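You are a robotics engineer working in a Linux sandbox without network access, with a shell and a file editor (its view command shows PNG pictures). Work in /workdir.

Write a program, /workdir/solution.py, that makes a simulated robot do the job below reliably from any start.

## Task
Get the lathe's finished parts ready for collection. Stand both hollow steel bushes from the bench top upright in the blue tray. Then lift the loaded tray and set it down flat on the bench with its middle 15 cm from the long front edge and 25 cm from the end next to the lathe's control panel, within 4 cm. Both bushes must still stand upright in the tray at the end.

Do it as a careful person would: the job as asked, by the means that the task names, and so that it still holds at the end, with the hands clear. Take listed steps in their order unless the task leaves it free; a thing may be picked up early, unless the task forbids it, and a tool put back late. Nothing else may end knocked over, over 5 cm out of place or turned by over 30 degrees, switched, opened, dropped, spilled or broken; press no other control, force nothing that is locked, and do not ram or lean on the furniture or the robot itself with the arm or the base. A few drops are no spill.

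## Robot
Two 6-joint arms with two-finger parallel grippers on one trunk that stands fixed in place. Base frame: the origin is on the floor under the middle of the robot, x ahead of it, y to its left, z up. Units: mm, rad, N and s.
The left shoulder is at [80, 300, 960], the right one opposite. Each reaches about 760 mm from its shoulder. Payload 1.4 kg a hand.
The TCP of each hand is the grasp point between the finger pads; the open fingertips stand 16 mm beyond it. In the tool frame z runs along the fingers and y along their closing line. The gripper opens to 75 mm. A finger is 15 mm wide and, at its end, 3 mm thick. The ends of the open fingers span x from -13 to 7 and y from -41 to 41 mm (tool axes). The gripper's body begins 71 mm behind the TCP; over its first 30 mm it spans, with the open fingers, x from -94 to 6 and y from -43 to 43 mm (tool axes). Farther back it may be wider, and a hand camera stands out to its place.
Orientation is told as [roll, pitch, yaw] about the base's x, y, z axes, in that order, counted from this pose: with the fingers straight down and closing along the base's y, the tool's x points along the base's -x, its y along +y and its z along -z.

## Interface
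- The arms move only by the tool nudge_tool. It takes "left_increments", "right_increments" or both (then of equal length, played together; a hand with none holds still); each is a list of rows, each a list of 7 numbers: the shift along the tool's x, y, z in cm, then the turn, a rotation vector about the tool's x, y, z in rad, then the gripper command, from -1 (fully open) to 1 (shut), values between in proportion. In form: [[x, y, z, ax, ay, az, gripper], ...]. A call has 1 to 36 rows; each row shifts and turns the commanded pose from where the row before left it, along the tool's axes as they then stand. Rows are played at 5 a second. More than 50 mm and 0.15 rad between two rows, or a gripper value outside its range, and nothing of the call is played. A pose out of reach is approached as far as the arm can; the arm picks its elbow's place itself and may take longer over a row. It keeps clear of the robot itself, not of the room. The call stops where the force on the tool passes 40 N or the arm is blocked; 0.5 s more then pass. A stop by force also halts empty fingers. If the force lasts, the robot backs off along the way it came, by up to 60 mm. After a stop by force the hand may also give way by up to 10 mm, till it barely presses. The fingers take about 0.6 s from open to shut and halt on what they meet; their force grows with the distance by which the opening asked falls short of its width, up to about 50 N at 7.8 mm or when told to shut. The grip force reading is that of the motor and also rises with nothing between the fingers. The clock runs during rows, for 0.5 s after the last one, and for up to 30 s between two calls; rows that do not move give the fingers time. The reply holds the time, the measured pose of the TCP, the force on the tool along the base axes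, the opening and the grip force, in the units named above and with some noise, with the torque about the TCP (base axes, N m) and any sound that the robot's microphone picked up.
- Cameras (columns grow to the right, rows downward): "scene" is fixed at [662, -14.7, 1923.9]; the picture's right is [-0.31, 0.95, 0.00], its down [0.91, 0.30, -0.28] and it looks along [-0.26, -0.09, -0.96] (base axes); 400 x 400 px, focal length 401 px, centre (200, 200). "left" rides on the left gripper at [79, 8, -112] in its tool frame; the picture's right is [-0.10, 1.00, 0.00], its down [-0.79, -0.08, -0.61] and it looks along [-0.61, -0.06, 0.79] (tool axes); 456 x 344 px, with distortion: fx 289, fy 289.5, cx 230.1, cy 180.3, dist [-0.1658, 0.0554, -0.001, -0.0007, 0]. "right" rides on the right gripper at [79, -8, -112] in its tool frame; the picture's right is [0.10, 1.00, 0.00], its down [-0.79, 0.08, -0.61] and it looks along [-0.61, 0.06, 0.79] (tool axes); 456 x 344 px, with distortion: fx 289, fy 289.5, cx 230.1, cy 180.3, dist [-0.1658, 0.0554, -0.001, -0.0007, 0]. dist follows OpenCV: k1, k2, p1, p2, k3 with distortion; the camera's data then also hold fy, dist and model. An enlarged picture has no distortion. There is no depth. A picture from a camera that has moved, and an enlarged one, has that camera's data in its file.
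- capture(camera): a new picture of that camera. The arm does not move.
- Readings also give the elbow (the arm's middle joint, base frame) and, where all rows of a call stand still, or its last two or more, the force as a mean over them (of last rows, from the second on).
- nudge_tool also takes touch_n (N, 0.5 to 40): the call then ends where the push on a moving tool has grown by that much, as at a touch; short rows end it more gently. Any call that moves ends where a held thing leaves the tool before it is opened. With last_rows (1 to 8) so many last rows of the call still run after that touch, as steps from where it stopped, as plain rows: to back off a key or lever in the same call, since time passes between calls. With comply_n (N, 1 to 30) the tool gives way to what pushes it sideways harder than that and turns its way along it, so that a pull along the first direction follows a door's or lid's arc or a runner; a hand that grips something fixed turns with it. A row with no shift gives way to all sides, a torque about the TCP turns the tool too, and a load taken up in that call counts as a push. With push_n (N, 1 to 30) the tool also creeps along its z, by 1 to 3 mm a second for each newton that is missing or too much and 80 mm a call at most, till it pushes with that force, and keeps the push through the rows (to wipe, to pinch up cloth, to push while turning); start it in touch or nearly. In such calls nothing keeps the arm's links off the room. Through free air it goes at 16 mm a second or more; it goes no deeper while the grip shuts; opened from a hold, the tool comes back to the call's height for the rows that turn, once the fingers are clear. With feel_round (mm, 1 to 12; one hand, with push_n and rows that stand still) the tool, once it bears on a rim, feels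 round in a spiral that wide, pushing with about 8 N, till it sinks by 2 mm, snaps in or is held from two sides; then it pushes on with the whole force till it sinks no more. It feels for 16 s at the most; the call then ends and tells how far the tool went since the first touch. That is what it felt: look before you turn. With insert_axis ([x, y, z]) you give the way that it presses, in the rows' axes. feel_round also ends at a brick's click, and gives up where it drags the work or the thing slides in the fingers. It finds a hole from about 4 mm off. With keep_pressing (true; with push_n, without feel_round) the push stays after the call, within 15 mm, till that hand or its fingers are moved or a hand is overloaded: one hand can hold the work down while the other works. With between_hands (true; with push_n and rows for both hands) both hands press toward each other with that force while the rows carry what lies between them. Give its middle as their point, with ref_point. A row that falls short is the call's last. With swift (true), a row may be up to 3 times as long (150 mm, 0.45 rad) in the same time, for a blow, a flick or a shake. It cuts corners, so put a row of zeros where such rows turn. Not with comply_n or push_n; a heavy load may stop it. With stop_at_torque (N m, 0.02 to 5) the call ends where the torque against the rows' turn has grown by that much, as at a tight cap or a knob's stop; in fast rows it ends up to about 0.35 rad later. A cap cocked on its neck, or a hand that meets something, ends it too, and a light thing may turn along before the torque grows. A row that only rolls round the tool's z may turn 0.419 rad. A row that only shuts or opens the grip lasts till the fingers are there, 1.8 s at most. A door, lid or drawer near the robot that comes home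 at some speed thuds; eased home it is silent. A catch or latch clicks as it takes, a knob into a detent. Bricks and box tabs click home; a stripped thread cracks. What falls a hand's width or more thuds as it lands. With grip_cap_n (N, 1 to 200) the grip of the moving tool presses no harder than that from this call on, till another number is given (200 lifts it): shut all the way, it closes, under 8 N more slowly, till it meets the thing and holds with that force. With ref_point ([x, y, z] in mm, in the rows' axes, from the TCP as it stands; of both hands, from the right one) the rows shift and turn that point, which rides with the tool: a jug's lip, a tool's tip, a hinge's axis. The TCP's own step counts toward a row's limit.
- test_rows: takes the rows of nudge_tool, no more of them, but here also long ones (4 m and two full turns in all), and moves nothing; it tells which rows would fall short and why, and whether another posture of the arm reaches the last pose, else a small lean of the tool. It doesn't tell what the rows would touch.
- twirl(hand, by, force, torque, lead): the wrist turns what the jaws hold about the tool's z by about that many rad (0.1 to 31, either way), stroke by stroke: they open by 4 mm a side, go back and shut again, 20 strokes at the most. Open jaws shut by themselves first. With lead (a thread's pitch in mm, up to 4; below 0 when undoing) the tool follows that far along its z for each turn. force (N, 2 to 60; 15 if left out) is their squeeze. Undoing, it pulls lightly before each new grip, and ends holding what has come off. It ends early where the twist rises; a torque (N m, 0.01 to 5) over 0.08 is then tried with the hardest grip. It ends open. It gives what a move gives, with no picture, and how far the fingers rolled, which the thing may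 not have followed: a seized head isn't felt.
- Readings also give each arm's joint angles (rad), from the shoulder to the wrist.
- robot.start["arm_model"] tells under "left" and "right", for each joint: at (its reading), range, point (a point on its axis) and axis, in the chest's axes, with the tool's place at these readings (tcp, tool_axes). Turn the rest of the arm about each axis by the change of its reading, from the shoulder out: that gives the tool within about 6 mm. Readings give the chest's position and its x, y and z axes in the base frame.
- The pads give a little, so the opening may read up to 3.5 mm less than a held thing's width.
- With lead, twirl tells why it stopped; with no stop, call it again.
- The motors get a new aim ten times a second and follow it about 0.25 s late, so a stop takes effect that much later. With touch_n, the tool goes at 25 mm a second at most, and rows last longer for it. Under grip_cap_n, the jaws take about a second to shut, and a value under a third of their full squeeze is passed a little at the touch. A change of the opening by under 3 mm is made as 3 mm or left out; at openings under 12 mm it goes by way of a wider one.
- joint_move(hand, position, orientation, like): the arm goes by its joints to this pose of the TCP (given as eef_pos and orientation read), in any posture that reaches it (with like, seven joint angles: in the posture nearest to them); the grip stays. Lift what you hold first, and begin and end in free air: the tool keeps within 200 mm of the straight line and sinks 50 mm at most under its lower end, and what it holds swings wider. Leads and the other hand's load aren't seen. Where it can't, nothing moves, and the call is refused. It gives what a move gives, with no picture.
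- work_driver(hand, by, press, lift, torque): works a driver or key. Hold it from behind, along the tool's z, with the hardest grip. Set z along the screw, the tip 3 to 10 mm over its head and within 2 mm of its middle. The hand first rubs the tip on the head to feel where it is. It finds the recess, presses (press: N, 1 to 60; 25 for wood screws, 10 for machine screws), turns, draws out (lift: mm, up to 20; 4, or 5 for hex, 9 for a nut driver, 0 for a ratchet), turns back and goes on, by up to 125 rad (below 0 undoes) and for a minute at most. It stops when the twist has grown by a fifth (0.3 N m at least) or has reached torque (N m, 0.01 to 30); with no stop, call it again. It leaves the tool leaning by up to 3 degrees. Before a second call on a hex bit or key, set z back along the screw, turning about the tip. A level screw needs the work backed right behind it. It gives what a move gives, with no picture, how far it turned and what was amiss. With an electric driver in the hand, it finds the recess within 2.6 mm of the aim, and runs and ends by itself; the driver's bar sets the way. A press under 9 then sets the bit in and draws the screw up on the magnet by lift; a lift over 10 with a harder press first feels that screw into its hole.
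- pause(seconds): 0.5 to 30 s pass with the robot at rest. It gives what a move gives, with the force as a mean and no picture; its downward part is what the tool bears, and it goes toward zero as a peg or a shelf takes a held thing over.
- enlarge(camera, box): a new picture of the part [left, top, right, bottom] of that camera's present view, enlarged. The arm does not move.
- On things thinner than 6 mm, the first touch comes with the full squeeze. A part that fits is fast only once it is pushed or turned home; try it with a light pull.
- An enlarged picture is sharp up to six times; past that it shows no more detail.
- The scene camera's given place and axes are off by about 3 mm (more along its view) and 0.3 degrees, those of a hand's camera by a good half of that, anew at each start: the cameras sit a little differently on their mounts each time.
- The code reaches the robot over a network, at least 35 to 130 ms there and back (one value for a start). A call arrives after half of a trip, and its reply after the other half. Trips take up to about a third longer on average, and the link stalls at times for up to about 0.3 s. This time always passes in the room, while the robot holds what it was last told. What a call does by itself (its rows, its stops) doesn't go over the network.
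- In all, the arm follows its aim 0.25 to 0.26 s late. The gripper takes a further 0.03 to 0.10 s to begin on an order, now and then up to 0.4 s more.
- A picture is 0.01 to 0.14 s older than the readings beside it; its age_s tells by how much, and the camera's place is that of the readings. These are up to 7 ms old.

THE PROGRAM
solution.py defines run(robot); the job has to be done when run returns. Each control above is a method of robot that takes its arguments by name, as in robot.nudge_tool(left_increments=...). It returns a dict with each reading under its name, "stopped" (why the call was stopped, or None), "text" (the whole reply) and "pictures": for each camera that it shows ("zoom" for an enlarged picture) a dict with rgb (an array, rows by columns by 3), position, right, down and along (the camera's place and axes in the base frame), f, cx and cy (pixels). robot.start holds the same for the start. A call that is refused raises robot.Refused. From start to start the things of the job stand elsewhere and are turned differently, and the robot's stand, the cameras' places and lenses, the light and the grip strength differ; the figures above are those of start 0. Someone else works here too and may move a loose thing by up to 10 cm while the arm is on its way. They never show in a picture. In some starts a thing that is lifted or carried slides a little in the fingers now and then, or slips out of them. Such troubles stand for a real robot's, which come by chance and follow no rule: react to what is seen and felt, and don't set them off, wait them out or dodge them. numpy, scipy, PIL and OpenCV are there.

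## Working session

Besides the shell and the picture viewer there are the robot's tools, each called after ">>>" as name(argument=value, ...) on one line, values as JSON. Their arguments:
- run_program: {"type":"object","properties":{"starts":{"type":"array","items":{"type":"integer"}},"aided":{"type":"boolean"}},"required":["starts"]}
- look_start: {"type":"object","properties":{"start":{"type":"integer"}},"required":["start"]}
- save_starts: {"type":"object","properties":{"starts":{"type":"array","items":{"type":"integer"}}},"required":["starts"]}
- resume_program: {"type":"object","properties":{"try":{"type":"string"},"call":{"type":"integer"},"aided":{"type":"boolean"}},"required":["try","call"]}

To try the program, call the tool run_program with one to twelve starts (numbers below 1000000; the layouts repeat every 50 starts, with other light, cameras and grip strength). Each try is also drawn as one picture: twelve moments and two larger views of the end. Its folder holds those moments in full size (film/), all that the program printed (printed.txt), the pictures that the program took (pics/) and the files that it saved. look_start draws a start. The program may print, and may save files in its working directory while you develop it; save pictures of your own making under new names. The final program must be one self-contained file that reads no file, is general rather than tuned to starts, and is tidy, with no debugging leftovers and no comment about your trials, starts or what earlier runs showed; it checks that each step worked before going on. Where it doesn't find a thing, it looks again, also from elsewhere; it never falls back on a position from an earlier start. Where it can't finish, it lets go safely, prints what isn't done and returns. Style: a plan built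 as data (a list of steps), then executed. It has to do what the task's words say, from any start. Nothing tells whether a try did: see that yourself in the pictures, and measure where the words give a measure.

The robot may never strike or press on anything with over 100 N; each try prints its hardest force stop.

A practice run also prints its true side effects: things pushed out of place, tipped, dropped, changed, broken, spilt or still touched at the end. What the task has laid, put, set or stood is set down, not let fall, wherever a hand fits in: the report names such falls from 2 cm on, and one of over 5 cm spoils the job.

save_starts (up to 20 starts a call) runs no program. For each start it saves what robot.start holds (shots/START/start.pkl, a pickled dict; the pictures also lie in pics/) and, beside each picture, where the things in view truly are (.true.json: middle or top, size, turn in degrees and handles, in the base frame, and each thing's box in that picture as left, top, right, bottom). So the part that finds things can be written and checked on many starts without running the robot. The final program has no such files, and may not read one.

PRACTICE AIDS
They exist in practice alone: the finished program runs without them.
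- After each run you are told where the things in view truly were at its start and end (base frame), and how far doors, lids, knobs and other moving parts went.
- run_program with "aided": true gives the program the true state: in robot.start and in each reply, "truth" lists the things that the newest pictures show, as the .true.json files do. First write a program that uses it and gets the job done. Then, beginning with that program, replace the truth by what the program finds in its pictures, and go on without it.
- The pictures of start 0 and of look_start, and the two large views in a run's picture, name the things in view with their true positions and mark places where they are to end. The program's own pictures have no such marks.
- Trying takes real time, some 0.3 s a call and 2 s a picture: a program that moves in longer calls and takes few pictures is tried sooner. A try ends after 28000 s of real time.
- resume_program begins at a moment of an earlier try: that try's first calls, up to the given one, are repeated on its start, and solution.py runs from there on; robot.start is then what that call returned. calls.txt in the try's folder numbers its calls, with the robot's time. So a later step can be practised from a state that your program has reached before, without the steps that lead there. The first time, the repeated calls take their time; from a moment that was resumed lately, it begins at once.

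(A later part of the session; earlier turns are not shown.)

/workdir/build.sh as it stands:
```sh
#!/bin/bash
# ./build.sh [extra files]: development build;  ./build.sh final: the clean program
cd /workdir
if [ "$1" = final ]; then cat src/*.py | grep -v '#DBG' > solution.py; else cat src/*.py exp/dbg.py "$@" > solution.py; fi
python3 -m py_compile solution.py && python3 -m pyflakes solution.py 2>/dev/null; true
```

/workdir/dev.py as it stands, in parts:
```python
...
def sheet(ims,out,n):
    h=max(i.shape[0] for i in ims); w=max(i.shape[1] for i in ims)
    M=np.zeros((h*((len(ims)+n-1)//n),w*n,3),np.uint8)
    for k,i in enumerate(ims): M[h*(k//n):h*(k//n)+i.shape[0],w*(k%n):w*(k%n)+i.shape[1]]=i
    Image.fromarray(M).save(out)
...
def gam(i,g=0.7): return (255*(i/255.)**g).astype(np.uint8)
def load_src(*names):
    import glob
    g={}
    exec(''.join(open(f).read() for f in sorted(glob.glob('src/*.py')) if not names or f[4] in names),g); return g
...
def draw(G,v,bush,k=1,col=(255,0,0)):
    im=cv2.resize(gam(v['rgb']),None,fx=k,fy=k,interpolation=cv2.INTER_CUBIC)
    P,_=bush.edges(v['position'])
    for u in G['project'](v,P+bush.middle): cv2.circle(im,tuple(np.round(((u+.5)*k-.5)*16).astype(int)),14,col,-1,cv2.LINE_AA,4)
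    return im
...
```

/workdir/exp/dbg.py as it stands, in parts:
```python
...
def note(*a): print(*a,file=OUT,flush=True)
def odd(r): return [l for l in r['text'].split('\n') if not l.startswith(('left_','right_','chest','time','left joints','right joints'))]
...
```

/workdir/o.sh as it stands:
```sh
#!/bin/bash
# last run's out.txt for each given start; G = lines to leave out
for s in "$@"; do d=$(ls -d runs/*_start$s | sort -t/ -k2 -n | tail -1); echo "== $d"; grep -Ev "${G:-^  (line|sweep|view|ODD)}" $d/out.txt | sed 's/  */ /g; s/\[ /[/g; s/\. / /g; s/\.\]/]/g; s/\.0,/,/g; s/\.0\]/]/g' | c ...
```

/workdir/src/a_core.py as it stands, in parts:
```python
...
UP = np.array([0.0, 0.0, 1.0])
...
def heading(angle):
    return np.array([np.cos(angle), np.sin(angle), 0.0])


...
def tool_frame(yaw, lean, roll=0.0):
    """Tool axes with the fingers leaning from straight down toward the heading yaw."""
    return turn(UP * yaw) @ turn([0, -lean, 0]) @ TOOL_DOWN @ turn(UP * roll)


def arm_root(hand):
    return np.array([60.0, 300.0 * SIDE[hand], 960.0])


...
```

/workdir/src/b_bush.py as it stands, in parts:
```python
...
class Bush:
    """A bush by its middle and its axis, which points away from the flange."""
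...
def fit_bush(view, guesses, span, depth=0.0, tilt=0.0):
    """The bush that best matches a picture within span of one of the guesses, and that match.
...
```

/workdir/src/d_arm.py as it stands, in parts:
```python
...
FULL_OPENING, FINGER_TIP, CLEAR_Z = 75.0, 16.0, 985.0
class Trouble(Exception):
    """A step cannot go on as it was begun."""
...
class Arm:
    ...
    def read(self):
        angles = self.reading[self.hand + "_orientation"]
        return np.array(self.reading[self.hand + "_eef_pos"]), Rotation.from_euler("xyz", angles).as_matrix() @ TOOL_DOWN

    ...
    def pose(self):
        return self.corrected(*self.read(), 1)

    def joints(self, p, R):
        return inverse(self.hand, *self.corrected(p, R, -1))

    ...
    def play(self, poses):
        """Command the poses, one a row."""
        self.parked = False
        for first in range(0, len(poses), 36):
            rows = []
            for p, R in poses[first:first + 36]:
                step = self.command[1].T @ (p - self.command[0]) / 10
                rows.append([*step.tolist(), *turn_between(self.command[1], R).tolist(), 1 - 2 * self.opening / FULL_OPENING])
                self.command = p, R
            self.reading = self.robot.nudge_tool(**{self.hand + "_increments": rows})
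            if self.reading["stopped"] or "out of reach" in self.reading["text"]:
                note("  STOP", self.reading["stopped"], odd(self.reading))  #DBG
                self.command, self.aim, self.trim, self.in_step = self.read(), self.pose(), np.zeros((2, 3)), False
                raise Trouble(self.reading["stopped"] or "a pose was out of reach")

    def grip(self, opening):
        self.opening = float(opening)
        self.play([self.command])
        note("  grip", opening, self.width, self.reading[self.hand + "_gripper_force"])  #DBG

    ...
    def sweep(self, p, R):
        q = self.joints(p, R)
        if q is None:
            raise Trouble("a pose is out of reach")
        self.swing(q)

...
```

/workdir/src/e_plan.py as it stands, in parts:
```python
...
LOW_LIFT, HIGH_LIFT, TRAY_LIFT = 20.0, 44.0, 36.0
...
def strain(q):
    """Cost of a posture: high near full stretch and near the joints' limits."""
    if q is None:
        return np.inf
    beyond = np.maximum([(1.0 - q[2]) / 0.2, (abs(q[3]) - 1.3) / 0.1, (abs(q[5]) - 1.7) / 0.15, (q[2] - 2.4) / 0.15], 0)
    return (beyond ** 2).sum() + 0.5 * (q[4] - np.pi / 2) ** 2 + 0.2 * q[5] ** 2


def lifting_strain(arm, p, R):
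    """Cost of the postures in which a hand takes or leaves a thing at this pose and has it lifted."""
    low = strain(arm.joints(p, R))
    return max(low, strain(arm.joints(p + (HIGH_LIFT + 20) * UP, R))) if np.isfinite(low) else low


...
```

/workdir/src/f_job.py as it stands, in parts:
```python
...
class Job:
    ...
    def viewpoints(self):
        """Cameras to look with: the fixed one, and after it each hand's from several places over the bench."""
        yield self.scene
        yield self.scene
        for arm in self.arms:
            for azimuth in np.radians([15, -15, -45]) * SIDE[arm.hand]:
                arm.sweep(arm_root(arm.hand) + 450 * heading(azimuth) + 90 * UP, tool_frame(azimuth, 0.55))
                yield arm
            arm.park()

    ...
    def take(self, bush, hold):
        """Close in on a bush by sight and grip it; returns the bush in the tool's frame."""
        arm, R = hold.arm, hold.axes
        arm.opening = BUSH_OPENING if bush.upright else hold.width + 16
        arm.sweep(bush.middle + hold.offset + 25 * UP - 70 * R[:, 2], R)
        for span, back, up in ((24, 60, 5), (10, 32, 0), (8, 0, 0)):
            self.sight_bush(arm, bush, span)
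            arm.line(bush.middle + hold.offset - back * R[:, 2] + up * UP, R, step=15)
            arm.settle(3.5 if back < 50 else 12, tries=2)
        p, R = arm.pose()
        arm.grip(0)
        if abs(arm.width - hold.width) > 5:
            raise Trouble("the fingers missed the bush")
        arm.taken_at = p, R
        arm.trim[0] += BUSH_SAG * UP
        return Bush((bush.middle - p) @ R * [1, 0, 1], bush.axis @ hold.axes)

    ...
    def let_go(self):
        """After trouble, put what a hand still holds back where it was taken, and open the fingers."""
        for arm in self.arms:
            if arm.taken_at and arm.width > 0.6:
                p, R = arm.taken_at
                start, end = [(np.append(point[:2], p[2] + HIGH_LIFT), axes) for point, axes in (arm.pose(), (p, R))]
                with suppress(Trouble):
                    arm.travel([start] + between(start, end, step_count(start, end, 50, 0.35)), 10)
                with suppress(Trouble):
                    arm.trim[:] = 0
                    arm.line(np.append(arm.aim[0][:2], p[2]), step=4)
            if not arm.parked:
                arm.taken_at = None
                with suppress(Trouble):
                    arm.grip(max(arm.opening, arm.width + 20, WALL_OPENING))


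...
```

```bash
cd /workdir && python3 - <<'E'
import re
def sub(f,a,b):
    s=open(f).read(); assert s.count(a)==1,(f,a,s.count(a)); open(f,'w').write(s.replace(a,b))
sub('src/d_arm.py',"self.opening = float(opening)","self.opening = float(min(opening, FULL_OPENING))")
sub('src/e_plan.py','''    """Cost of the postures in which a hand takes or leaves a thing at this pose and has it lifted."""
    low = strain(arm.joints(p, R))
    return max(low, strain(arm.joints(p + (HIGH_LIFT + 20) * UP, R))) if np.isfinite(low) else low
''','''    """Cost of the postures in which a hand comes to a thing at this pose, takes or leaves it and has it lifted."""
    low = strain(arm.joints(p, R))
    if not np.isfinite(low) or arm.joints(stand_off(p, R) + 8 * UP, R) is None:
        return np.inf
    return max(low, strain(arm.joints(p + (HIGH_LIFT + 20) * UP, R)))
''')
sub('src/e_plan.py','''def lifting_strain(''','''def stand_off(p, R):
    """Where a hand begins its approach to a grip at this pose."""
    return p + 25 * UP - 70 * R[:, 2]


def lifting_strain(''')
sub('src/f_job.py',"arm.sweep(bush.middle + hold.offset + 25 * UP - 70 * R[:, 2], R)","arm.sweep(stand_off(bush.middle + hold.offset, R), R)")
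sub('src/f_job.py','''                arm.sweep(arm_root(arm.hand) + 450 * heading(azimuth) + 90 * UP, tool_frame(azimuth, 0.55))
                yield arm
''','''                with suppress(Trouble):
                    arm.sweep(arm_root(arm.hand) + 450 * heading(azimuth) + 90 * UP, tool_frame(azimuth, 0.55))
                yield arm
''')
sub('src/d_arm.py','''            self.reading = self.robot.nudge_tool(**{self.hand + "_increments": rows})
            if self.reading["stopped"] or "out of reach" in self.reading["text"]:
                note("  STOP", self.reading["stopped"], odd(self.reading))  #DBG
''','''            try:
                self.reading = self.robot.nudge_tool(**{self.hand + "_increments": rows})
            except self.robot.Refused as refusal:
                self.command = before
                raise Trouble(f"a move was refused: {refusal}") from refusal
            if self.reading["stopped"] or "out of reach" in self.reading["text"]:
                note("  STOP", self.reading["stopped"], odd(self.reading))  #DBG
''')
sub('src/d_arm.py','''            rows = []
''','''            rows, before = [], self.command
''')
E
cat t5.py; ./build.sh; time python3 t5.py | tail -55
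```

```text
from dev import *
import time,sys
G=load_src(); G['note']=lambda *a:None; globals().update(G); np.set_printoptions(precision=0,suppress=True,linewidth=150); rad=np.radians
def setup(s):
    r=start(s)
    class R_: start=r
    arms=[Arm(R_,h) for h in SIDE]
    T=truth(s); t=T['finished parts tray']; b=Bench(); b.tray=np.array(t['centre'])-[0,0,14]; b.tray_axes=turn(UP*rad(t['yaw']))
    B=bench_of(T.values()) or bench_of([dict(name='inspection bench',top=[690,{22:-410,30:-310}.get(s%50,-360),880],yaw=-90)])
    b.front,b.back,b.goal=B[0],B[1],B[0]+150*B[1]-250*B[2]
    b.bushes=[Bush(np.array(T[n]['centre'],float)) for n in ('coolant-wet bush','turned bush')]
    v=r['pictures']['scene']
    return arms,b
if __name__=='__main__':
  for s in range(50):
    arms,b=setup(s)
    t0=time.time(); c=b.plan_carry(arms); t1=time.time()
    P=[b.plan_loading(arms,x,c.spots) for x in b.bushes]
    print(s,c.arm.hand[0],'%.0f'%(c.cost-20),c.point[:2],'l%.0f t%.0f'%(np.degrees(np.arccos(-c.axes[2,2])),np.degrees(turn_between(b.tray_axes,c.end_axes)[2])),'|',*['%s r%.0f c%.0f l%.0f;'%(p.hold.arm.hand[0],bearing(p.hold.arm.hand,p.bush.foot)[1],p.cost,np.degrees(np.arccos(-p.axes[2,2]))) if p else '-' for p in P],end=' ')
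    for p,x in zip(P,b.bushes):
        if not p or p.cost>14:
            t0=time.time(); q=cheapest(b.plan_pull(a,x) for a in arms); out=heading(bearing(q.arm.hand,x.foot)[0])
            print('PULL c%.0f b%.0f l%.0f s%.0f'%(q.cost,(q.offset+16*q.axes[:,2])@out,np.degrees(np.arccos(-q.axes[2,2])),np.linalg.norm(q.stroke)),'%.1fs'%(time.time()-t0),end='')
    print()
0 l 15 [ -0. -84.] l30 t10 | l r601 c4 l48; r r475 c3 l38; 
1 l 15 [ -0. -84.] l25 t0 | l r551 c3 l38; r r409 c3 l38; 
2 l 15 [ -0. -84.] l25 t0 | l r577 c3 l43; r r432 c3 l30; 
3 l 15 [ -0. -84.] l15 t0 | l r643 c6 l52; r r443 c2 l35; 
4 l 15 [ -0. -84.] l25 t0 | - r r444 c3 l28; PULL c10 b24 l66 s60 1.0s
5 l 15 [ 0. 84.] l25 t10 | l r635 c5 l52; r r513 c3 l38; 
6 l 16 [ 0. 84.] l25 t10 | l r606 c3 l48; r r531 c3 l40; 
7 l 15 [ -0. -84.] l30 t0 | l r602 c4 l48; r r440 c2 l30; 
8 l 16 [ -0. -84.] l30 t-20 | - r r601 c6 l45; PULL c38 b21 l80 s32 0.7s
9 l 15 [ -0. -84.] l25 t0 | l r578 c4 l43; r r460 c2 l30; 
10 l 16 [ 0. 84.] l40 t0 | l r655 c10 l52; r r406 c2 l38; 
11 l 15 [ 0. 84.] l25 t-10 | l r506 c3 l30; r r391 c3 l38; 
12 l 16 [ -0. -84.] l25 t20 | l r612 c5 l48; r r528 c3 l40; 
13 r 26 [ -0. -84.] l45 t0 | - r r499 c2 l32; PULL c34 b21 l72 s60 1.0s
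14 l 17 [ 0. 84.] l40 t0 | l r565 c3 l40; r r381 c2 l35; 
15 l 15 [ -0. -84.] l25 t0 | l r550 c4 l38; r r401 c4 l40; 
16 l 17 [ 0. 84.] l40 t-5 | - r r449 c2 l32; PULL c5 b24 l60 s60 1.1s
17 l 14 [ -0. -84.] l25 t0 | l r537 c3 l38; r r415 c2 l35; 
18 l 15 [ -0. -84.] l25 t0 | l r613 c5 l50; r r309 c2 l32; 
19 l 16 [ 0. 84.] l30 t0 | l r643 c6 l52; r r533 c4 l35; 
20 l 17 [ -0. -84.] l35 t-15 | - r r634 c10 l52; PULL c14 b24 l68 s60 1.0s
21 l 15 [ -0. -84.] l25 t5 | - r r465 c3 l40; PULL c0 b24 l58 s60 0.8s
22 l 15 [ 0. 84.] l25 t0 | l r557 c3 l40; r r338 c2 l38; 
23 l 16 [ 0. 84.] l25 t-15 | - r r477 c5 l38; PULL c15 b24 l68 s60 0.8s
24 l 16 [ -0. -84.] l40 t0 | - r r391 c2 l38; PULL c9 b24 l64 s60 1.1s
25 l 15 [ -0. -84.] l25 t5 | l r641 c6 l52; r r490 c3 l32; 
26 l 15 [ -0. -84.] l25 t0 | - r r535 c3 l38; PULL c13 b24 l68 s60 0.8s
27 l 15 [ 0. 84.] l25 t-15 | l r599 c6 l45; r r453 c3 l38; 
28 l 15 [ 0. 84.] l25 t25 | l r547 c2 l38; r r436 c4 l28; 
29 l 25 [ 0. 84.] l45 t0 | - r r592 c3 l45; PULL c9 b24 l64 s60 0.8s
30 l 15 [ -0. -84.] l30 t0 | - r r329 c2 l32; PULL c9 b24 l64 s60 1.0s
31 l 15 [ -0. -84.] l25 t5 | - r r362 c2 l38; PULL c41 b21 l80 s32 0.7s
32 l 16 [ -0. -84.] l25 t20 | - r r419 c3 l38; PULL c14 b24 l68 s60 0.8s
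33 l 15 [ -0. -84.] l35 t10 | - r r413 c2 l38; PULL c3 b24 l58 s60 1.0s
34 l 21 [ -0. -84.] l45 t30 | l r636 c5 l52; r r575 c4 l43; 
35 l 20 [ 0. 84.] l40 t-40 | l r655 c13 l53; r r507 c2 l38; 
36 l 15 [ 0. 84.] l25 t5 | l r548 c3 l38; r r418 c2 l35; 
37 l 18 [ 0. 84.] l40 t15 | l r642 c5 l52; r r493 c3 l38; 
38 l 16 [ -0. -84.] l15 t0 | - r r493 c3 l38; PULL c2 b24 l58 s60 0.8s
39 r 20 [ -0. -84.] l40 t45 | l r645 c12 l52; - PULL c59 b15 l82 s23 0.7s
40 l 15 [ -0. -84.] l25 t0 | l r647 c7 l52; r r455 c2 l35; 
41 r 15 [ -0. -84.] l35 t-5 | - r r378 c2 l30; PULL c14 b24 l68 s60 1.0s
42 l 17 [ -0. -84.] l40 t-5 | l r605 c4 l48; r r534 c2 l38; 
43 l 22 [ -0. -84.] l40 t20 | - r r504 c2 l38; PULL c50 b18 l82 s27 0.7s
44 l 15 [ -0. -84.] l25 t0 | l r634 c6 l52; r r424 c3 l38; 
45 l 15 [ -0. -84.] l35 t0 | l r625 c6 l50; r r446 c2 l38; 
46 l 15 [ -0. -84.] l15 t0 | l r605 c4 l48; r r348 c3 l38; 
47 l 15 [ -0. -84.] l35 t0 | r r604 c5 l52; r r402 c2 l32; 
48 l 15 [ -0. -84.] l25 t0 | l r597 c3 l45; r r425 c3 l30; 
49 l 15 [ 0. 84.] l25 t0 | l r546 c3 l38; r r331 c2 l30; 
real	0m38.245s
user	0m38.247s
sys	0m0.107s
```

>>> run_program(starts=[203,204,208,210,213,223,229,231,234,235,239,243])

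```text
start 203: the program ran to its end; ended at 333 s after 261 calls; force stops 0; side effects: none; picture: runs/020_start203/film.png
truly, at the start (base frame, mm): turned bush middle [469.0, -129.0, 900.0], turned 158.0 degrees; finished parts tray top [443.0, 40.0, 882.0], turned -90.0 degrees; coolant-wet bush middle [687.0, 159.0, 900.0], turned -81.0 degrees; finished parts tray middle [443.0, 40.0, 894.0], turned -90.0 degrees; inspection bench top [690.0, -260.0, 880.0], turned -90.0 degrees; hex key set middle [613.0, -110.0, 894.0], turned -75.0 degrees; marker pen middle [613.0, 20.0, 889.0], turned -20.0 degrees; parts scale middle [730.0, -340.0, 889.0], turned -90.0 degrees
truly, at the end (base frame, mm): turned bush middle [454.0, 221.0, 904.0], turned -79.0 degrees; finished parts tray top [480.0, 298.0, 882.0], turned -87.0 degrees; coolant-wet bush middle [449.0, 362.0, 904.0], turned -38.0 degrees; finished parts tray middle [480.0, 298.0, 894.0], turned -87.0 degrees; inspection bench top [690.0, -260.0, 880.0], turned -90.0 degrees; steel blank middle [432.0, -780.0, 914.0], turned -90.0 degrees; steel blank middle [432.0, -860.0, 914.0], turned -90.0 degrees
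truly, parts that move: parts scale tare button slides from 0 (shut) to 2 (open) mm: -0 at the start, -0 to -0 on the way, -0 at the end; comparator plunger slides from 0 (shut) to 7 (open) mm: -0 at the start, -0 to -0 on the way, -0 at the end; calliper sliding jaw slides from 0 (shut) to 150 (open) mm: -0 at the start, -0 to -0 on the way, -0 at the end
Trouble: the bush is no longer where it was
Trouble: stopped in row 4 (left hand): the held thing left the tool; the commanded pose is now the measured one
Trouble: the bush is no longer where it was
Trouble: the bush is no longer where it was
Trouble: the bush is no longer where it was
Trouble: the bush is no longer where it was
Trouble: the bush is no longer where it was
Trouble: the bush is no longer where it was
Trouble: the bush is no longer where it was
Trouble: the bush is no longer where it was
Trouble: stopped in row 5 (left hand): the held thing left the tool; the commanded pose is now the measured one
Done.

start 204: the program ran to its end; ended at 363 s after 183 calls; force stops 0; side effects: none; picture: runs/020_start204/film.png
truly, at the start (base frame, mm): turned bush middle [499.0, -232.0, 900.0], turned 156.0 degrees; finished parts tray top [416.0, -66.0, 882.0], turned -88.0 degrees; coolant-wet bush middle [738.0, 62.0, 900.0], turned -165.0 degrees; finished parts tray middle [416.0, -66.0, 894.0], turned -88.0 degrees; hex key set middle [613.0, -210.0, 894.0], turned -75.0 degrees; marker pen middle [613.0, -80.0, 889.0], turned -20.0 degrees
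truly, at the end (base frame, mm): turned bush middle [499.0, -232.0, 900.0], turned 156.0 degrees; finished parts tray top [416.0, -66.0, 882.0], turned -88.0 degrees; coolant-wet bush middle [719.0, 68.0, 900.0], turned -166.0 degrees; finished parts tray middle [416.0, -66.0, 894.0], turned -88.0 degrees; steel blank middle [432.0, -880.0, 914.0], turned -90.0 degrees
Trouble: the bush is no longer where it was
Trouble: the bush is no longer where it was
Trouble: the bush is no longer where it was
Trouble: the bush is no longer where it was
Trouble: the bush is no longer where it was
Trouble: the bush is no longer where it was
Trouble: the bush is no longer where it was
Trouble: the bush is no longer where it was
Trouble: the bush is no longer where it was
Trouble: the bush is no longer where it was
Trouble: the bush is no longer where it was
Trouble: the bush is no longer where it was
Trouble: the bush is no longer where it was
Trouble: the bush is no longer where it was
Trouble: the bush is no longer where it was
Trouble: the bush is no longer where it was
Trouble: the bush is no longer where it was
Trouble: the bush is no longer where it was
Trouble: the bush is no longer where it was
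Trouble: the bush is no longer where it was
Trouble: the bush is no longer where it was
Trouble: the bush is no longer where it was
Not done: stand the first bush in the tray; stand the second bush in the tray; lift the loaded tray to its place

start 208: the program ran to its end; ended at 355 s after 252 calls; force stops 0; side effects: none; picture: runs/020_start208/film.png
truly, at the start (base frame, mm): turned bush middle [646.0, -167.0, 900.0], turned -21.0 degrees; finished parts tray top [554.0, 49.0, 882.0], turned -160.0 degrees; coolant-wet bush middle [823.0, 207.0, 900.0], turned -38.0 degrees; finished parts tray middle [554.0, 49.0, 894.0], turned -160.0 degrees; inspection bench top [740.0, -210.0, 880.0], turned -90.0 degrees; batch card middle [700.0, -470.0, 881.0], turned -86.0 degrees
truly, at the end (base frame, mm): turned bush middle [456.0, 363.0, 904.0], turned 27.0 degrees; finished parts tray top [526.0, 333.0, 882.0], turned -178.0 degrees; coolant-wet bush middle [603.0, 370.0, 904.0], turned -125.0 degrees; finished parts tray middle [526.0, 333.0, 894.0], turned -178.0 degrees; inspection bench top [740.0, -210.0, 880.0], turned -90.0 degrees; steel blank middle [482.0, -730.0, 914.0], turned -90.0 degrees; steel blank middle [558.0, -730.0, 914.0], turned -90.0 degrees
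truly, parts that move: comparator plunger slides from 0 (shut) to 7 (open) mm: -0 at the start, -0 to -0 on the way, -0 at the end; calliper sliding jaw slides from 0 (shut) to 150 (open) mm: -0 at the start, -0 to -0 on the way, -0 at the end
Done.

start 210: the program ran to its end; ended at 188 s after 153 calls; force stops 0; side effects: none; picture: runs/020_start210/film.png
truly, at the start (base frame, mm): turned bush middle [463.0, -253.0, 900.0], turned 135.0 degrees; finished parts tray top [536.0, -52.0, 882.0], turned 92.0 degrees; coolant-wet bush middle [708.0, 207.0, 900.0], turned -22.0 degrees; finished parts tray middle [536.0, -52.0, 894.0], turned 92.0 degrees; inspection bench top [690.0, -360.0, 880.0], turned -90.0 degrees; hex key set middle [731.0, -210.0, 894.0], turned -75.0 degrees; parts scale middle [730.0, -440.0, 889.0], turned -90.0 degrees
truly, at the end (base frame, mm): turned bush middle [458.0, 135.0, 904.0], turned 114.0 degrees; finished parts tray top [480.0, 199.0, 882.0], turned 93.0 degrees; coolant-wet bush middle [447.0, 269.0, 904.0], turned 3.0 degrees; finished parts tray middle [480.0, 199.0, 894.0], turned 93.0 degrees; inspection bench top [690.0, -360.0, 880.0], turned -90.0 degrees; steel blank middle [432.0, -880.0, 914.0], turned -90.0 degrees
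truly, parts that move: comparator plunger slides from 0 (shut) to 7 (open) mm: -0 at the start, -0 to -0 on the way, -0 at the end
Trouble: the bush is no longer where it was
Trouble: the fingers missed the bush
Trouble: stopped in row 5 (left hand): the held thing left the tool; the commanded pose is now the measured one
Done.

start 213: the program ran to its end; ended at 613 s after 352 calls; force stops 0; side effects: done tray was dragged, not carried; picture: runs/020_start213/film.png
truly, at the start (base frame, mm): turned bush middle [558.0, -323.0, 900.0], turned 87.0 degrees; finished parts tray top [588.0, -109.0, 882.0], turned -99.0 degrees; coolant-wet bush middle [751.0, -11.0, 900.0], turned 102.0 degrees; finished parts tray middle [588.0, -109.0, 894.0], turned -99.0 degrees; inspection bench top [740.0, -410.0, 880.0], turned -90.0 degrees
truly, at the end (base frame, mm): turned bush middle [516.0, -157.0, 904.0], turned 88.0 degrees; finished parts tray top [531.0, -87.0, 882.0], turned -79.0 degrees; coolant-wet bush middle [614.0, 26.0, 900.0], turned 113.0 degrees; finished parts tray middle [531.0, -87.0, 894.0], turned -79.0 degrees; inspection bench top [740.0, -410.0, 880.0], turned -90.0 degrees
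truly, parts that move: comparator plunger slides from 0 (shut) to 7 (open) mm: -0 at the start, -0 to -0 on the way, -0 at the end; calliper sliding jaw slides from 0 (shut) to 150 (open) mm: -0 at the start, -0 to -0 on the way, -0 at the end
Trouble: the bush is no longer where it was
Trouble: the bush is no longer where it was
Trouble: the bush is no longer where it was
Trouble: the bush is no longer where it was
Trouble: the bush is no longer where it was
Trouble: the bush is no longer where it was
Trouble: the bush is no longer where it was
Not done: stand the second bush in the tray; lift the loaded tray to its place

start 223: the program ran to its end; ended at 1009 s after 1240 calls; force stops 0; side effects: wet bush tipped; coolant-wet bush was let fall 3 cm into its place; picture: runs/020_start223/film.png
truly, at the start (base frame, mm): turned bush middle [535.0, -259.0, 900.0], turned -155.0 degrees; finished parts tray top [514.0, 46.0, 882.0], turned 18.0 degrees; coolant-wet bush middle [780.0, 154.0, 900.0], turned 51.0 degrees; finished parts tray middle [514.0, 46.0, 894.0], turned 18.0 degrees; inspection bench top [690.0, -260.0, 880.0], turned -90.0 degrees; parts scale tare button middle [644.0, -395.0, 899.0], slid to -0.0 (shut 0.0, open 2.0); batch card middle [650.0, -520.0, 881.0], turned -86.0 degrees; parts scale middle [730.0, -340.0, 889.0], turned -90.0 degrees
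truly, at the end (base frame, mm): turned bush middle [438.0, 60.0, 904.0], turned -80.0 degrees; finished parts tray top [514.0, 46.0, 882.0], turned 18.0 degrees; coolant-wet bush middle [577.0, 99.0, 902.0], turned 124.0 degrees; finished parts tray middle [514.0, 46.0, 894.0], turned 18.0 degrees; inspection bench top [690.0, -260.0, 880.0], turned -90.0 degrees; steel blank middle [432.0, -780.0, 914.0], turned -90.0 degrees; steel blank middle [432.0, -860.0, 914.0], turned -90.0 degrees; steel blank middle [508.0, -780.0, 914.0], turned -90.0 degrees
truly, parts that move: parts scale tare button slides from 0 (shut) to 2 (open) mm: -0 at the start, -0 to -0 on the way, -0 at the end; comparator plunger slides from 0 (shut) to 7 (open) mm: -0 at the start, -0 to -0 on the way, -0 at the end; calliper sliding jaw slides from 0 (shut) to 150 (open) mm: -0 at the start, -0 to -0 on the way, -0 at the end
Trouble: the bush is no longer where it was
Trouble: the bush is no longer where it was
Trouble: stopped in row 4 (left hand): the held thing left the tool; the commanded pose is now the measured one
Trouble: a bush is not seen
Trouble: a bush is not seen
Trouble: a bush is not seen
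Trouble: a bush is not seen
Trouble: a bush is not seen
Trouble: a bush is not seen
Trouble: a bush is not seen
Trouble: a bush is not seen
Trouble: a bush is not seen
Trouble: a bush is not seen
Trouble: a bush is not seen
Trouble: a bush is not seen
Trouble: a bush is not seen
Trouble: a bush is not seen
Trouble: a bush is not seen
Trouble: a bush is not seen
Not done: stand the second bush in the tray; lift the loaded tray to its place

start 229: the program ran to its end; ended at 235 s after 163 calls; force stops 0; side effects: none; picture: runs/020_start229/film.png
truly, at the start (base frame, mm): turned bush middle [651.0, -273.0, 900.0], turned 151.0 degrees; finished parts tray top [566.0, -90.0, 882.0], turned 92.0 degrees; coolant-wet bush middle [761.0, 174.0, 900.0], turned 83.0 degrees; finished parts tray middle [566.0, -90.0, 894.0], turned 92.0 degrees; inspection bench top [690.0, -360.0, 880.0], turned -90.0 degrees; parts scale tare button middle [644.0, -495.0, 899.0], slid to -0.0 (shut 0.0, open 2.0); hex key set middle [737.0, -210.0, 894.0], turned -75.0 degrees; parts scale middle [730.0, -440.0, 889.0], turned -90.0 degrees
truly, at the end (base frame, mm): turned bush middle [452.0, 133.0, 904.0], turned 132.0 degrees; finished parts tray top [483.0, 206.0, 882.0], turned 92.0 degrees; coolant-wet bush middle [446.0, 276.0, 904.0], turned 102.0 degrees; finished parts tray middle [483.0, 206.0, 894.0], turned 92.0 degrees; inspection bench top [690.0, -360.0, 880.0], turned -90.0 degrees; steel blank middle [432.0, -880.0, 914.0], turned -90.0 degrees
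truly, parts that move: parts scale tare button slides from 0 (shut) to 2 (open) mm: -0 at the start, -0 to -0 on the way, -0 at the end; comparator plunger slides from 0 (shut) to 7 (open) mm: -0 at the start, -0 to -0 on the way, -0 at the end; calliper sliding jaw slides from 0 (shut) to 150 (open) mm: -0 at the start, -0 to -0 on the way, -0 at the end
Done.

start 231: the program ran to its end; ended at 380 s after 234 calls; force stops 0; side effects: none; picture: runs/020_start231/film.png
truly, at the start (base frame, mm): turned bush middle [411.0, -210.0, 900.0], turned 123.0 degrees; finished parts tray top [504.0, -10.0, 882.0], turned -90.0 degrees; coolant-wet bush middle [812.0, 129.0, 900.0], turned 95.0 degrees; finished parts tray middle [504.0, -10.0, 894.0], turned -90.0 degrees; inspection bench top [740.0, -310.0, 880.0], turned -90.0 degrees; hex key set middle [674.0, -160.0, 894.0], turned -75.0 degrees
truly, at the end (base frame, mm): turned bush middle [411.0, -210.0, 900.0], turned 123.0 degrees; finished parts tray top [504.0, -10.0, 882.0], turned -90.0 degrees; coolant-wet bush middle [815.0, 141.0, 900.0], turned 82.0 degrees; finished parts tray middle [504.0, -10.0, 894.0], turned -90.0 degrees; inspection bench top [740.0, -310.0, 880.0], turned -90.0 degrees; steel blank middle [482.0, -830.0, 914.0], turned -90.0 degrees
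truly, parts that move: comparator plunger slides from 0 (shut) to 7 (open) mm: -0 at the start, -0 to -0 on the way, -0 at the end; calliper sliding jaw slides from 0 (shut) to 150 (open) mm: -0 at the start, -0 to -0 on the way, -0 at the end
Trouble: stopped in row 13 (left hand): the arm was blocked; the commanded pose is now the measured one
Trouble: the bush is no longer where it was
Trouble: stopped in row 13 (left hand): the arm was blocked; the commanded pose is now the measured one
Trouble: stopped in row 24 (left hand): the arm was blocked; the commanded pose is now the measured one
Trouble: stopped in row 4 (left hand): the arm was blocked; the commanded pose is now the measured one
Trouble: stopped in row 24 (left hand): the arm was blocked; the commanded pose is now the measured one
Trouble: stopped in row 13 (left hand): the arm was blocked; the commanded pose is now the measured one
Trouble: stopped in row 25 (left hand): the arm was blocked; the commanded pose is now the measured one
Trouble: stopped in row 14 (left hand): the arm was blocked; the commanded pose is now the measured one
Trouble: the bush is no longer where it was
Trouble: the bush is no longer where it was
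Trouble: stopped in row 15 (left hand): the arm was blocked; the commanded pose is now the measured one
Trouble: stopped in row 14 (left hand): the arm was blocked; the commanded pose is now the measured one
Trouble: stopped in row 24 (left hand): the arm was blocked; the commanded pose is now the measured one
Trouble: stopped in row 13 (left hand): the arm was blocked; the commanded pose is now the measured one
Trouble: stopped in row 25 (left hand): the arm was blocked; the commanded pose is now the measured one
Trouble: stopped in row 14 (left hand): the arm was blocked; the commanded pose is now the measured one
Trouble: stopped in row 24 (left hand): the arm was blocked; the commanded pose is now the measured one
Trouble: the bush is no longer where it was
Trouble: stopped in row 15 (left hand): the arm was blocked; the commanded pose is now the measured one
Trouble: stopped in row 24 (left hand): the arm was blocked; the commanded pose is now the measured one
Trouble: the bush is no longer where it was
Trouble: stopped in row 16 (left hand): the arm was blocked; the commanded pose is now the measured one
Not done: stand the first bush in the tray; stand the second bush in the tray; lift the loaded tray to its place

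start 234: the program ran to its end; ended at 131 s after 104 calls; force stops 0; side effects: none; picture: runs/020_start234/film.png
truly, at the start (base frame, mm): turned bush middle [631.0, -232.0, 900.0], turned 178.0 degrees; finished parts tray top [489.0, -27.0, 882.0], turned -112.0 degrees; coolant-wet bush middle [695.0, 257.0, 900.0], turned 68.0 degrees; finished parts tray middle [489.0, -27.0, 894.0], turned -112.0 degrees; inspection bench top [740.0, -310.0, 880.0], turned -90.0 degrees; hex key set middle [710.0, -189.0, 894.0], turned -75.0 degrees
truly, at the end (base frame, mm): turned bush middle [493.0, 180.0, 904.0], turned 167.0 degrees; finished parts tray top [524.0, 245.0, 882.0], turned -88.0 degrees; coolant-wet bush middle [492.0, 313.0, 904.0], turned 83.0 degrees; finished parts tray middle [524.0, 245.0, 894.0], turned -88.0 degrees; inspection bench top [740.0, -310.0, 880.0], turned -90.0 degrees; steel blank middle [482.0, -830.0, 914.0], turned -90.0 degrees
truly, parts that move: comparator plunger slides from 0 (shut) to 7 (open) mm: -0 at the start, -0 to -0 on the way, -0 at the end; calliper sliding jaw slides from 0 (shut) to 150 (open) mm: -0 at the start, -0 to -0 on the way, -0 at the end
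Done.

start 235: the program ran to its end; ended at 213 s after 157 calls; force stops 0; side effects: none; picture: runs/020_start235/film.png
truly, at the start (base frame, mm): turned bush middle [567.0, -311.0, 900.0], turned 136.0 degrees; finished parts tray top [487.0, -115.0, 882.0], turned 133.0 degrees; coolant-wet bush middle [674.0, 73.0, 900.0], turned -95.0 degrees; finished parts tray middle [487.0, -115.0, 894.0], turned 133.0 degrees; inspection bench top [740.0, -410.0, 880.0], turned -90.0 degrees
truly, at the end (base frame, mm): turned bush middle [501.0, 74.0, 904.0], turned 130.0 degrees; finished parts tray top [535.0, 147.0, 882.0], turned 93.0 degrees; coolant-wet bush middle [503.0, 208.0, 904.0], turned 140.0 degrees; finished parts tray middle [535.0, 147.0, 894.0], turned 93.0 degrees; inspection bench top [740.0, -410.0, 880.0], turned -90.0 degrees
truly, parts that move: comparator plunger slides from 0 (shut) to 7 (open) mm: -0 at the start, -0 to -0 on the way, -0 at the end; parts scale tare button slides from 0 (shut) to 2 (open) mm: -0 at the start, -0 to -0 on the way, -0 at the end
Trouble: the bush is no longer where it was
Done.

start 239: the program ran to its end; ended at 351 s after 246 calls; force stops 0; side effects: none; picture: runs/020_start239/film.png
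truly, at the start (base frame, mm): turned bush middle [834.0, -219.0, 900.0], turned 57.0 degrees; finished parts tray top [614.0, -107.0, 882.0], turned -45.0 degrees; coolant-wet bush middle [701.0, 225.0, 900.0], turned 40.0 degrees; finished parts tray middle [614.0, -107.0, 894.0], turned -45.0 degrees; inspection bench top [1025.0, -120.0, 880.0], turned -45.0 degrees
truly, at the end (base frame, mm): turned bush middle [553.0, 88.0, 904.0], turned 131.0 degrees; finished parts tray top [477.0, 118.0, 882.0], turned 5.0 degrees; coolant-wet bush middle [418.0, 77.0, 904.0], turned 43.0 degrees; finished parts tray middle [477.0, 118.0, 894.0], turned 5.0 degrees; inspection bench top [1025.0, -120.0, 880.0], turned -45.0 degrees
truly, parts that move: comparator plunger slides from 0 (shut) to 7 (open) mm: -0 at the start, -0 to -0 on the way, -0 at the end; parts scale tare button slides from 0 (shut) to 2 (open) mm: -0 at the start, -0 to -0 on the way, -0 at the end; calliper sliding jaw slides from 0 (shut) to 150 (open) mm: -0 at the start, -0 to -0 on the way, -0 at the end
Trouble: the bush is no longer where it was
Done.

start 243: the program ran to its end; ended at 537 s after 343 calls; force stops 0; side effects: turned bush was let fall 3 cm into its place; picture: runs/020_start243/film.png
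truly, at the start (base frame, mm): turned bush middle [558.0, -225.0, 900.0], turned 107.0 degrees; finished parts tray top [584.0, -10.0, 882.0], turned -90.0 degrees; coolant-wet bush middle [824.0, 163.0, 900.0], turned -162.0 degrees; finished parts tray middle [584.0, -10.0, 894.0], turned -90.0 degrees; inspection bench top [840.0, -310.0, 880.0], turned -90.0 degrees; hex key set middle [754.0, -160.0, 894.0], turned -75.0 degrees; marker pen middle [754.0, -30.0, 889.0], turned -20.0 degrees
truly, at the end (base frame, mm): turned bush middle [626.0, 164.0, 904.0], turned 113.0 degrees; finished parts tray top [633.0, 251.0, 882.0], turned -70.0 degrees; coolant-wet bush middle [581.0, 306.0, 904.0], turned -121.0 degrees; finished parts tray middle [633.0, 251.0, 894.0], turned -70.0 degrees; inspection bench top [840.0, -310.0, 880.0], turned -90.0 degrees
truly, parts that move: comparator plunger slides from 0 (shut) to 7 (open) mm: -0 at the start, -0 to -0 on the way, -0 at the end; parts scale tare button slides from 0 (shut) to 2 (open) mm: -0 at the start, -0 to -0 on the way, -0 at the end
Trouble: stopped in row 1 (right hand): the held thing left the tool; the commanded pose is now the measured one
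Done.
```

```bash
cd /workdir && G='^  (line|sweep|ODD)' ./o.sh 204 | head -70
```

```text
== runs/020_start204
 tray [420.6 -59.2 880 ] 90.0 match 0.97 share 0.86 
 bush [504.1 -224.2 900 ] 0.82 
 bush [742.5 68.9 900 ] 0.78 
 front 180.0 [337.8 10.2 880 ] 495.6072646226918
STEP find the tray's place on the bench
 end [471.3 452.4 880 ] 185.41449162017673
 goal [487.8 202.4 880 ]
 tray [420.6 -59.2 880 ] 90.0 match 0.97 share 0.85 
 bush [504.1 -224.2 900 ] 0.82 
 bush [742.5 68.9 900 ] 0.78 
STEP stand the first bush in the tray
PLAN [('right', array([504.1, -224.2, 900 ]), 'cost 2.8 lean 28')] | carry 34.7 left [0 83.5 23.5]
 view 1
 sight bush [-6.4 -9.7 30.8] [0.3 -3.1 0 ] 0.39 
TROUBLE the bush is no longer where it was
 grip 38.0 37.8 0.1
 tray [420.5 -59.2 880 ] 90.0 match 0.97 share 0.86 
 bush [504.1 -224.2 900 ] 0.82 
 bush [742.5 68.8 900 ] 0.77 
STEP stand the first bush in the tray
PLAN [('right', array([504.1, -224.2, 900 ]), 'cost 2.8 lean 28')] | carry 34.7 left [0 83.5 23.5]
 view 2
 sight bush [-10.8 -12.1 24 ] [-0.3 -4 0 ] 0.53 
 learn left [7.6 15.4 -20 ] [-0.4 1.6 0 ]
 view 3
 sight bush [-1.7 -3.2 1.5] [-0.3 -2.3 0 ] 0.47 
 learn left [9 19.2 -20 ] [-0.6 2.5 0 ]
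 view 4
 sight bush [0.5 -0 -1.4] [0.6 -1.4 0 ] 0.46 
 learn left [8.9 19.4 -18.3] [-1 2.9 -0 ]
PULL r 721 cost 9.7 beyond 24 lean 64 [-56.8 19.3 -0 ] [0.3 1 1 -0 1.7 1.6]
 tray [420.6 -59.2 880 ] 90.0 match 0.97 share 0.85 
 bush [723.4 75 900 ] 0.81 
 bush [504.1 -224.2 900 ] 0.83 
STEP stand the first bush in the tray
PLAN [('right', array([504.1, -224.2, 900 ]), 'cost 2.8 lean 28')] | carry 34.7 left [0 83.5 23.5]
 view 5
 sight bush [-5.4 -9 30.6] [0.9 -3.1 0 ] 0.38 
TROUBLE the bush is no longer where it was
 grip 38.0 37.8 0.1
 tray [420.6 -59.2 880 ] 90.0 match 0.97 share 0.86 
 bush [723.4 75.1 900 ] 0.81 
 bush [504.1 -224.1 900 ] 0.82 
STEP stand the first bush in the tray
PLAN [('right', array([504.1, -224.1, 900 ]), 'cost 2.8 lean 28')] | carry 34.7 left [0 83.5 23.5]
 view 6
 sight bush [-5.5 -10.3 29.2] [0.3 -2.6 0 ] 0.40 
TROUBLE the bush is no longer where it was
 grip 38.0 37.8 0.0
 tray [420.5 -59.2 880 ] 90.0 match 0.97 share 0.86 
 bush [723.4 75.1 900 ] 0.81 
 bush [504.1 -224.2 900 ] 0.82 
STEP stand the first bush in the tray
PLAN [('right', array([504.1, -224.2, 900 ]), 'cost 2.8 lean 28')] | carry 34.7 left [0 83.5 23.5]
 view 7
 sight bush [-5.5 -10.3 30.3] [0.6 -3.4 0 ] 0.42 
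TROUBLE the bush is no longer where it was
 grip 38.0 37.8 0.1
 tray [420.6 -59.2 880 ] 90.0 match 0.97 share 0.85 
 bush [723.4 75.1 900 ] 0.80 
 bush [504.1 -224.2 900 ] 0.83 
STEP stand the first bush in the tray
PLAN [('right', array([504.1, -224.2, 900 ]), 'cost 2.8 lean 28')] | carry 34.7 left [0 83.5 23.5]
 view 8
 sight bush [-5.6 -9.5 30 ] [0.3 -3.1 0 ] 0.39 
TROUBLE the bush is no longer where it was
 grip 38.0 37.8 0.1
 tray [420.5 -59.2 880 ] 90.0 match 0.97 share 0.86 
 bush [723.4 75.1 900 ] 0.80 
```

```bash
cd /workdir && G='^  (line|sweep|ODD|tray|bush|learn)|^STEP|^PLAN' ./o.sh 203 | head -110 | tr '\n' '|' | sed 's/| view/ v/g' | tr '|' '\n'
```

```text
== runs/020_start203
 front 180.0 [330.3 55.6 880 ] 613.5872731290559
 end [510.4 545.6 880 ] 271.2001164063542
 goal [479.6 295.5 880 ] v 1
 sight bush [6.9 2.5 6.4] [0 -4.6 0 ] 0.60  v 2
 sight bush [6.6 1.6 4.9] [0.6 -2.9 0 ] 0.12 
TROUBLE the bush is no longer where it was
 grip 73.9 73.8 0.1 v 3
 sight bush [2.9 -5 7.4] [-1.1 -1.1 0 ] 0.54  v 4
 sight bush [-3.3 3.2 1.8] [0 -1.1 0 ] 0.48  v 5
 sight bush [0.5 -2.5 -0.7] [-3.7 -2.6 0 ] 0.42 
 grip 0 30.8 55.3
 way [21.1 42.1 42.1 42.1]
ODD ['stopped in row 4 (left hand): the held thing left the tool; the commanded pose is now the measured one']
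 STOP stopped in row 4 (left hand): the held thing left the tool; the commanded pose is now the measured one ['stopped in row 4 (left hand): the held thing left the tool;
TROUBLE stopped in row 4 (left hand): the held thing left the tool; the commanded pose is now the measured one
 grip 38.0 38.1 0.1 v 6
 sight bush [2.3 -4.7 4.7] [0.3 -1.4 0 ] 0.38  v 7
 sight bush [-0.7 0.6 1.1] [-2 -0.6 0 ] 0.39  v 8
 sight bush [-6.7 -52.9 -16.1] [-3.4 1.1 0 ] 0.32 
TROUBLE the bush is no longer where it was
 grip 73.9 73.8 0.0 v 9
 sight bush [2.3 -4.2 5.4] [-1.7 -1.1 0 ] 0.40  v 10
 sight bush [-0.7 1.1 0.7] [-0.6 -0.9 0 ] 0.38  v 11
 sight bush [-0.7 -2.4 -0.1] [0 -0.3 0 ] 0.30 
TROUBLE the bush is no longer where it was
 grip 73.9 73.8 0.1 v 12
 sight bush [2.2 -4.7 4.2] [0.3 -0.6 0 ] 0.38  v 13
 sight bush [-0.4 0.4 1.3] [-1.7 -1.1 0 ] 0.39  v 14
 sight bush [-0.7 -0.3 0.3] [-0.3 -0.6 0 ] 0.32 
TROUBLE the bush is no longer where it was
 grip 73.9 73.8 0.1 v 15
 sight bush [2.9 -5.4 4.8] [-2.3 -1.1 0 ] 0.39  v 16
 sight bush [-1.3 0.7 1.1] [-0.9 -0.9 0 ] 0.37  v 17
 sight bush [-0.4 -1.3 0.2] [0.3 -0.3 0 ] 0.31 
TROUBLE the bush is no longer where it was
 grip 73.9 73.8 0.1 v 18
 sight bush [2.5 -3.9 4.8] [0.6 -1.7 0 ] 0.40  v 19
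 sight bush [-0.7 -0.8 0.9] [-2 -0.6 0 ] 0.40  v 20
 sight bush [-0.5 1.1 0 ] [0.6 0 -0 ] 0.29 
TROUBLE the bush is no longer where it was
 grip 73.9 73.8 0.1 v 21
 sight bush [3 -4.2 5.4] [-1.7 -1.4 0 ] 0.41  v 22
 sight bush [-1.2 -0.7 -0.2] [-1.1 -0.3 0 ] 0.37  v 23
 sight bush [-0.7 -2 0.2] [-0.3 -0.6 0 ] 0.30 
TROUBLE the bush is no longer where it was
 grip 73.9 73.8 0.0 v 24
 sight bush [2.4 -5.1 3.9] [0 -0.3 0 ] 0.40  v 25
 sight bush [-0.7 0.9 1.9] [-1.7 -0.9 0 ] 0.38  v 26
 sight bush [-0.8 -1.5 -0.7] [0.3 -0.6 0 ] 0.31 
TROUBLE the bush is no longer where it was
 grip 73.9 73.8 0.1 v 27
 sight bush [3.2 -5.8 3.3] [-0.3 -0.3 0 ] 0.41  v 28
 sight bush [-1.8 1.5 2.2] [-1.7 -0.9 0 ] 0.40  v 29
 sight bush [-0.9 -8.6 -2.7] [0.3 0.6 -0 ] 0.28 
TROUBLE the bush is no longer where it was
 grip 73.9 73.8 0.1 v 30
 sight bush [2.6 -6 4 ] [-0.3 -0.9 0 ] 0.39  v 31
 sight bush [-0.9 1.1 1.5] [-2 -0.9 0 ] 0.40  v 32
 sight bush [-0.6 -1.6 0.2] [-2 -0.6 0 ] 0.33 
 grip 0 31.1 55.1
 way [41 41 41 41 20.4] v 33
 sight tray [3.3 2.5 0.4] [1.5 -0.2 0 ] 0.41 
 wanted [406.5 -13.4 904 ] miss [-2.6 3.5 -1.7]
 grip 52.0 52.1 0.0 v 34
 sight bush [4.7 0.9 5.7] [0 -2.3 0 ] 0.46  v 35
 sight bush [-2.3 -0.7 0.1] [0.3 -4.6 0 ] 0.43  v 36
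 sight bush [0.1 -0.8 1.2] [0.6 0 -0 ] 0.43 
 grip 0 30.8 54.8
 way [11.7 19.4 32.7 32.7 32.7 19.4 11.7] v 37
 sight tray [1.3 -1.2 1 ] [0.5 1.3 -0.5] 0.47 
 wanted [411.2 127.1 904 ] miss [-6.8 2.8 -6.3]
 grip 52.0 51.8 0.1
```

```bash
cd /workdir && cat > t8.py <<'E'
from dev import *
import sys
G=load_src(); globals().update(G); np.set_printoptions(precision=1,suppress=True)
ims=[]
for a in sys.argv[1:]:
    run,n,x,y,span=a.split(',')
    h,pose,v,T,w=pickle.load(open(f'runs/{run}/view{int(n):02d}.pkl','rb'))
    b=Bush(np.array([float(x),float(y),900.])); span=float(span)
    s,m=fit_bush(v,[b],span,span,0.08)
    print(a,s.middle-b.middle,s.axis,'%.2f'%m,'dist %.0f'%np.linalg.norm(v['position']-b.middle),v['rgb'].shape,'f %.0f'%v['f'])
    im=draw(G,v,s); im2=gam(v['rgb'])
    ims+= [im2,im]
sheet(ims,'v.png',4)
E
python3 t8.py 020_start204,1,504,-224,24 020_start204,2,742,69,24 020_start204,4,742,69,10 020_start204,5,504,-224,24; grep -E "bush \[" runs/020_start203/out.txt | sed -n '8,24p'
```

```text
020_start204,1,504,-224,24 [ 17.4 -23.5 -29.6] [0. 0. 1.] 0.00 dist 480 (347, 456, 3) f 546
020_start204,2,742,69,24 [-10.5 -12.5  24.1] [-0.1  0.   1. ] 0.53 dist 210 (347, 456, 3) f 524
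020_start204,4,742,69,10 [ 1.1 -0.2  1.9] [-0. -0.  1.] 0.46 dist 184 (347, 456, 3) f 612
020_start204,5,504,-224,24 [ 18.9 -21.8 -29.9] [0. 0. 1.] 0.00 dist 472 (347, 456, 3) f 558
  bush [687.9 158.8 900. ] 0.62 
  sight bush [ 2.9 -5.   7.4] [-1.1 -1.1  0. ] 0.54 
  sight bush [-3.3  3.2  1.8] [ 0.  -1.1  0. ] 0.48 
  sight bush [ 0.5 -2.5 -0.7] [-3.7 -2.6  0. ] 0.42 
  bush [ 408.8 -102.2  900. ] 0.77 
  bush [687.9 158.8 900. ] 0.62 
  sight bush [ 2.3 -4.7  4.7] [ 0.3 -1.4  0. ] 0.38 
  sight bush [-0.7  0.6  1.1] [-2.  -0.6  0. ] 0.39 
  sight bush [ -6.7 -52.9 -16.1] [-3.4  1.1  0. ] 0.32 
  bush [ 408.8 -102.2  900. ] 0.77 
  bush [687.8 159.  900. ] 0.61 
  sight bush [ 2.3 -4.2  5.4] [-1.7 -1.1  0. ] 0.40 
  sight bush [-0.7  1.1  0.7] [-0.6 -0.9  0. ] 0.38 
  sight bush [-0.7 -2.4 -0.1] [ 0.  -0.3  0. ] 0.30 
  bush [ 408.8 -102.2  900. ] 0.77 
  bush [687.8 159.  900. ] 0.61 
  sight bush [ 2.2 -4.7  4.2] [ 0.3 -0.6  0. ] 0.38 
```

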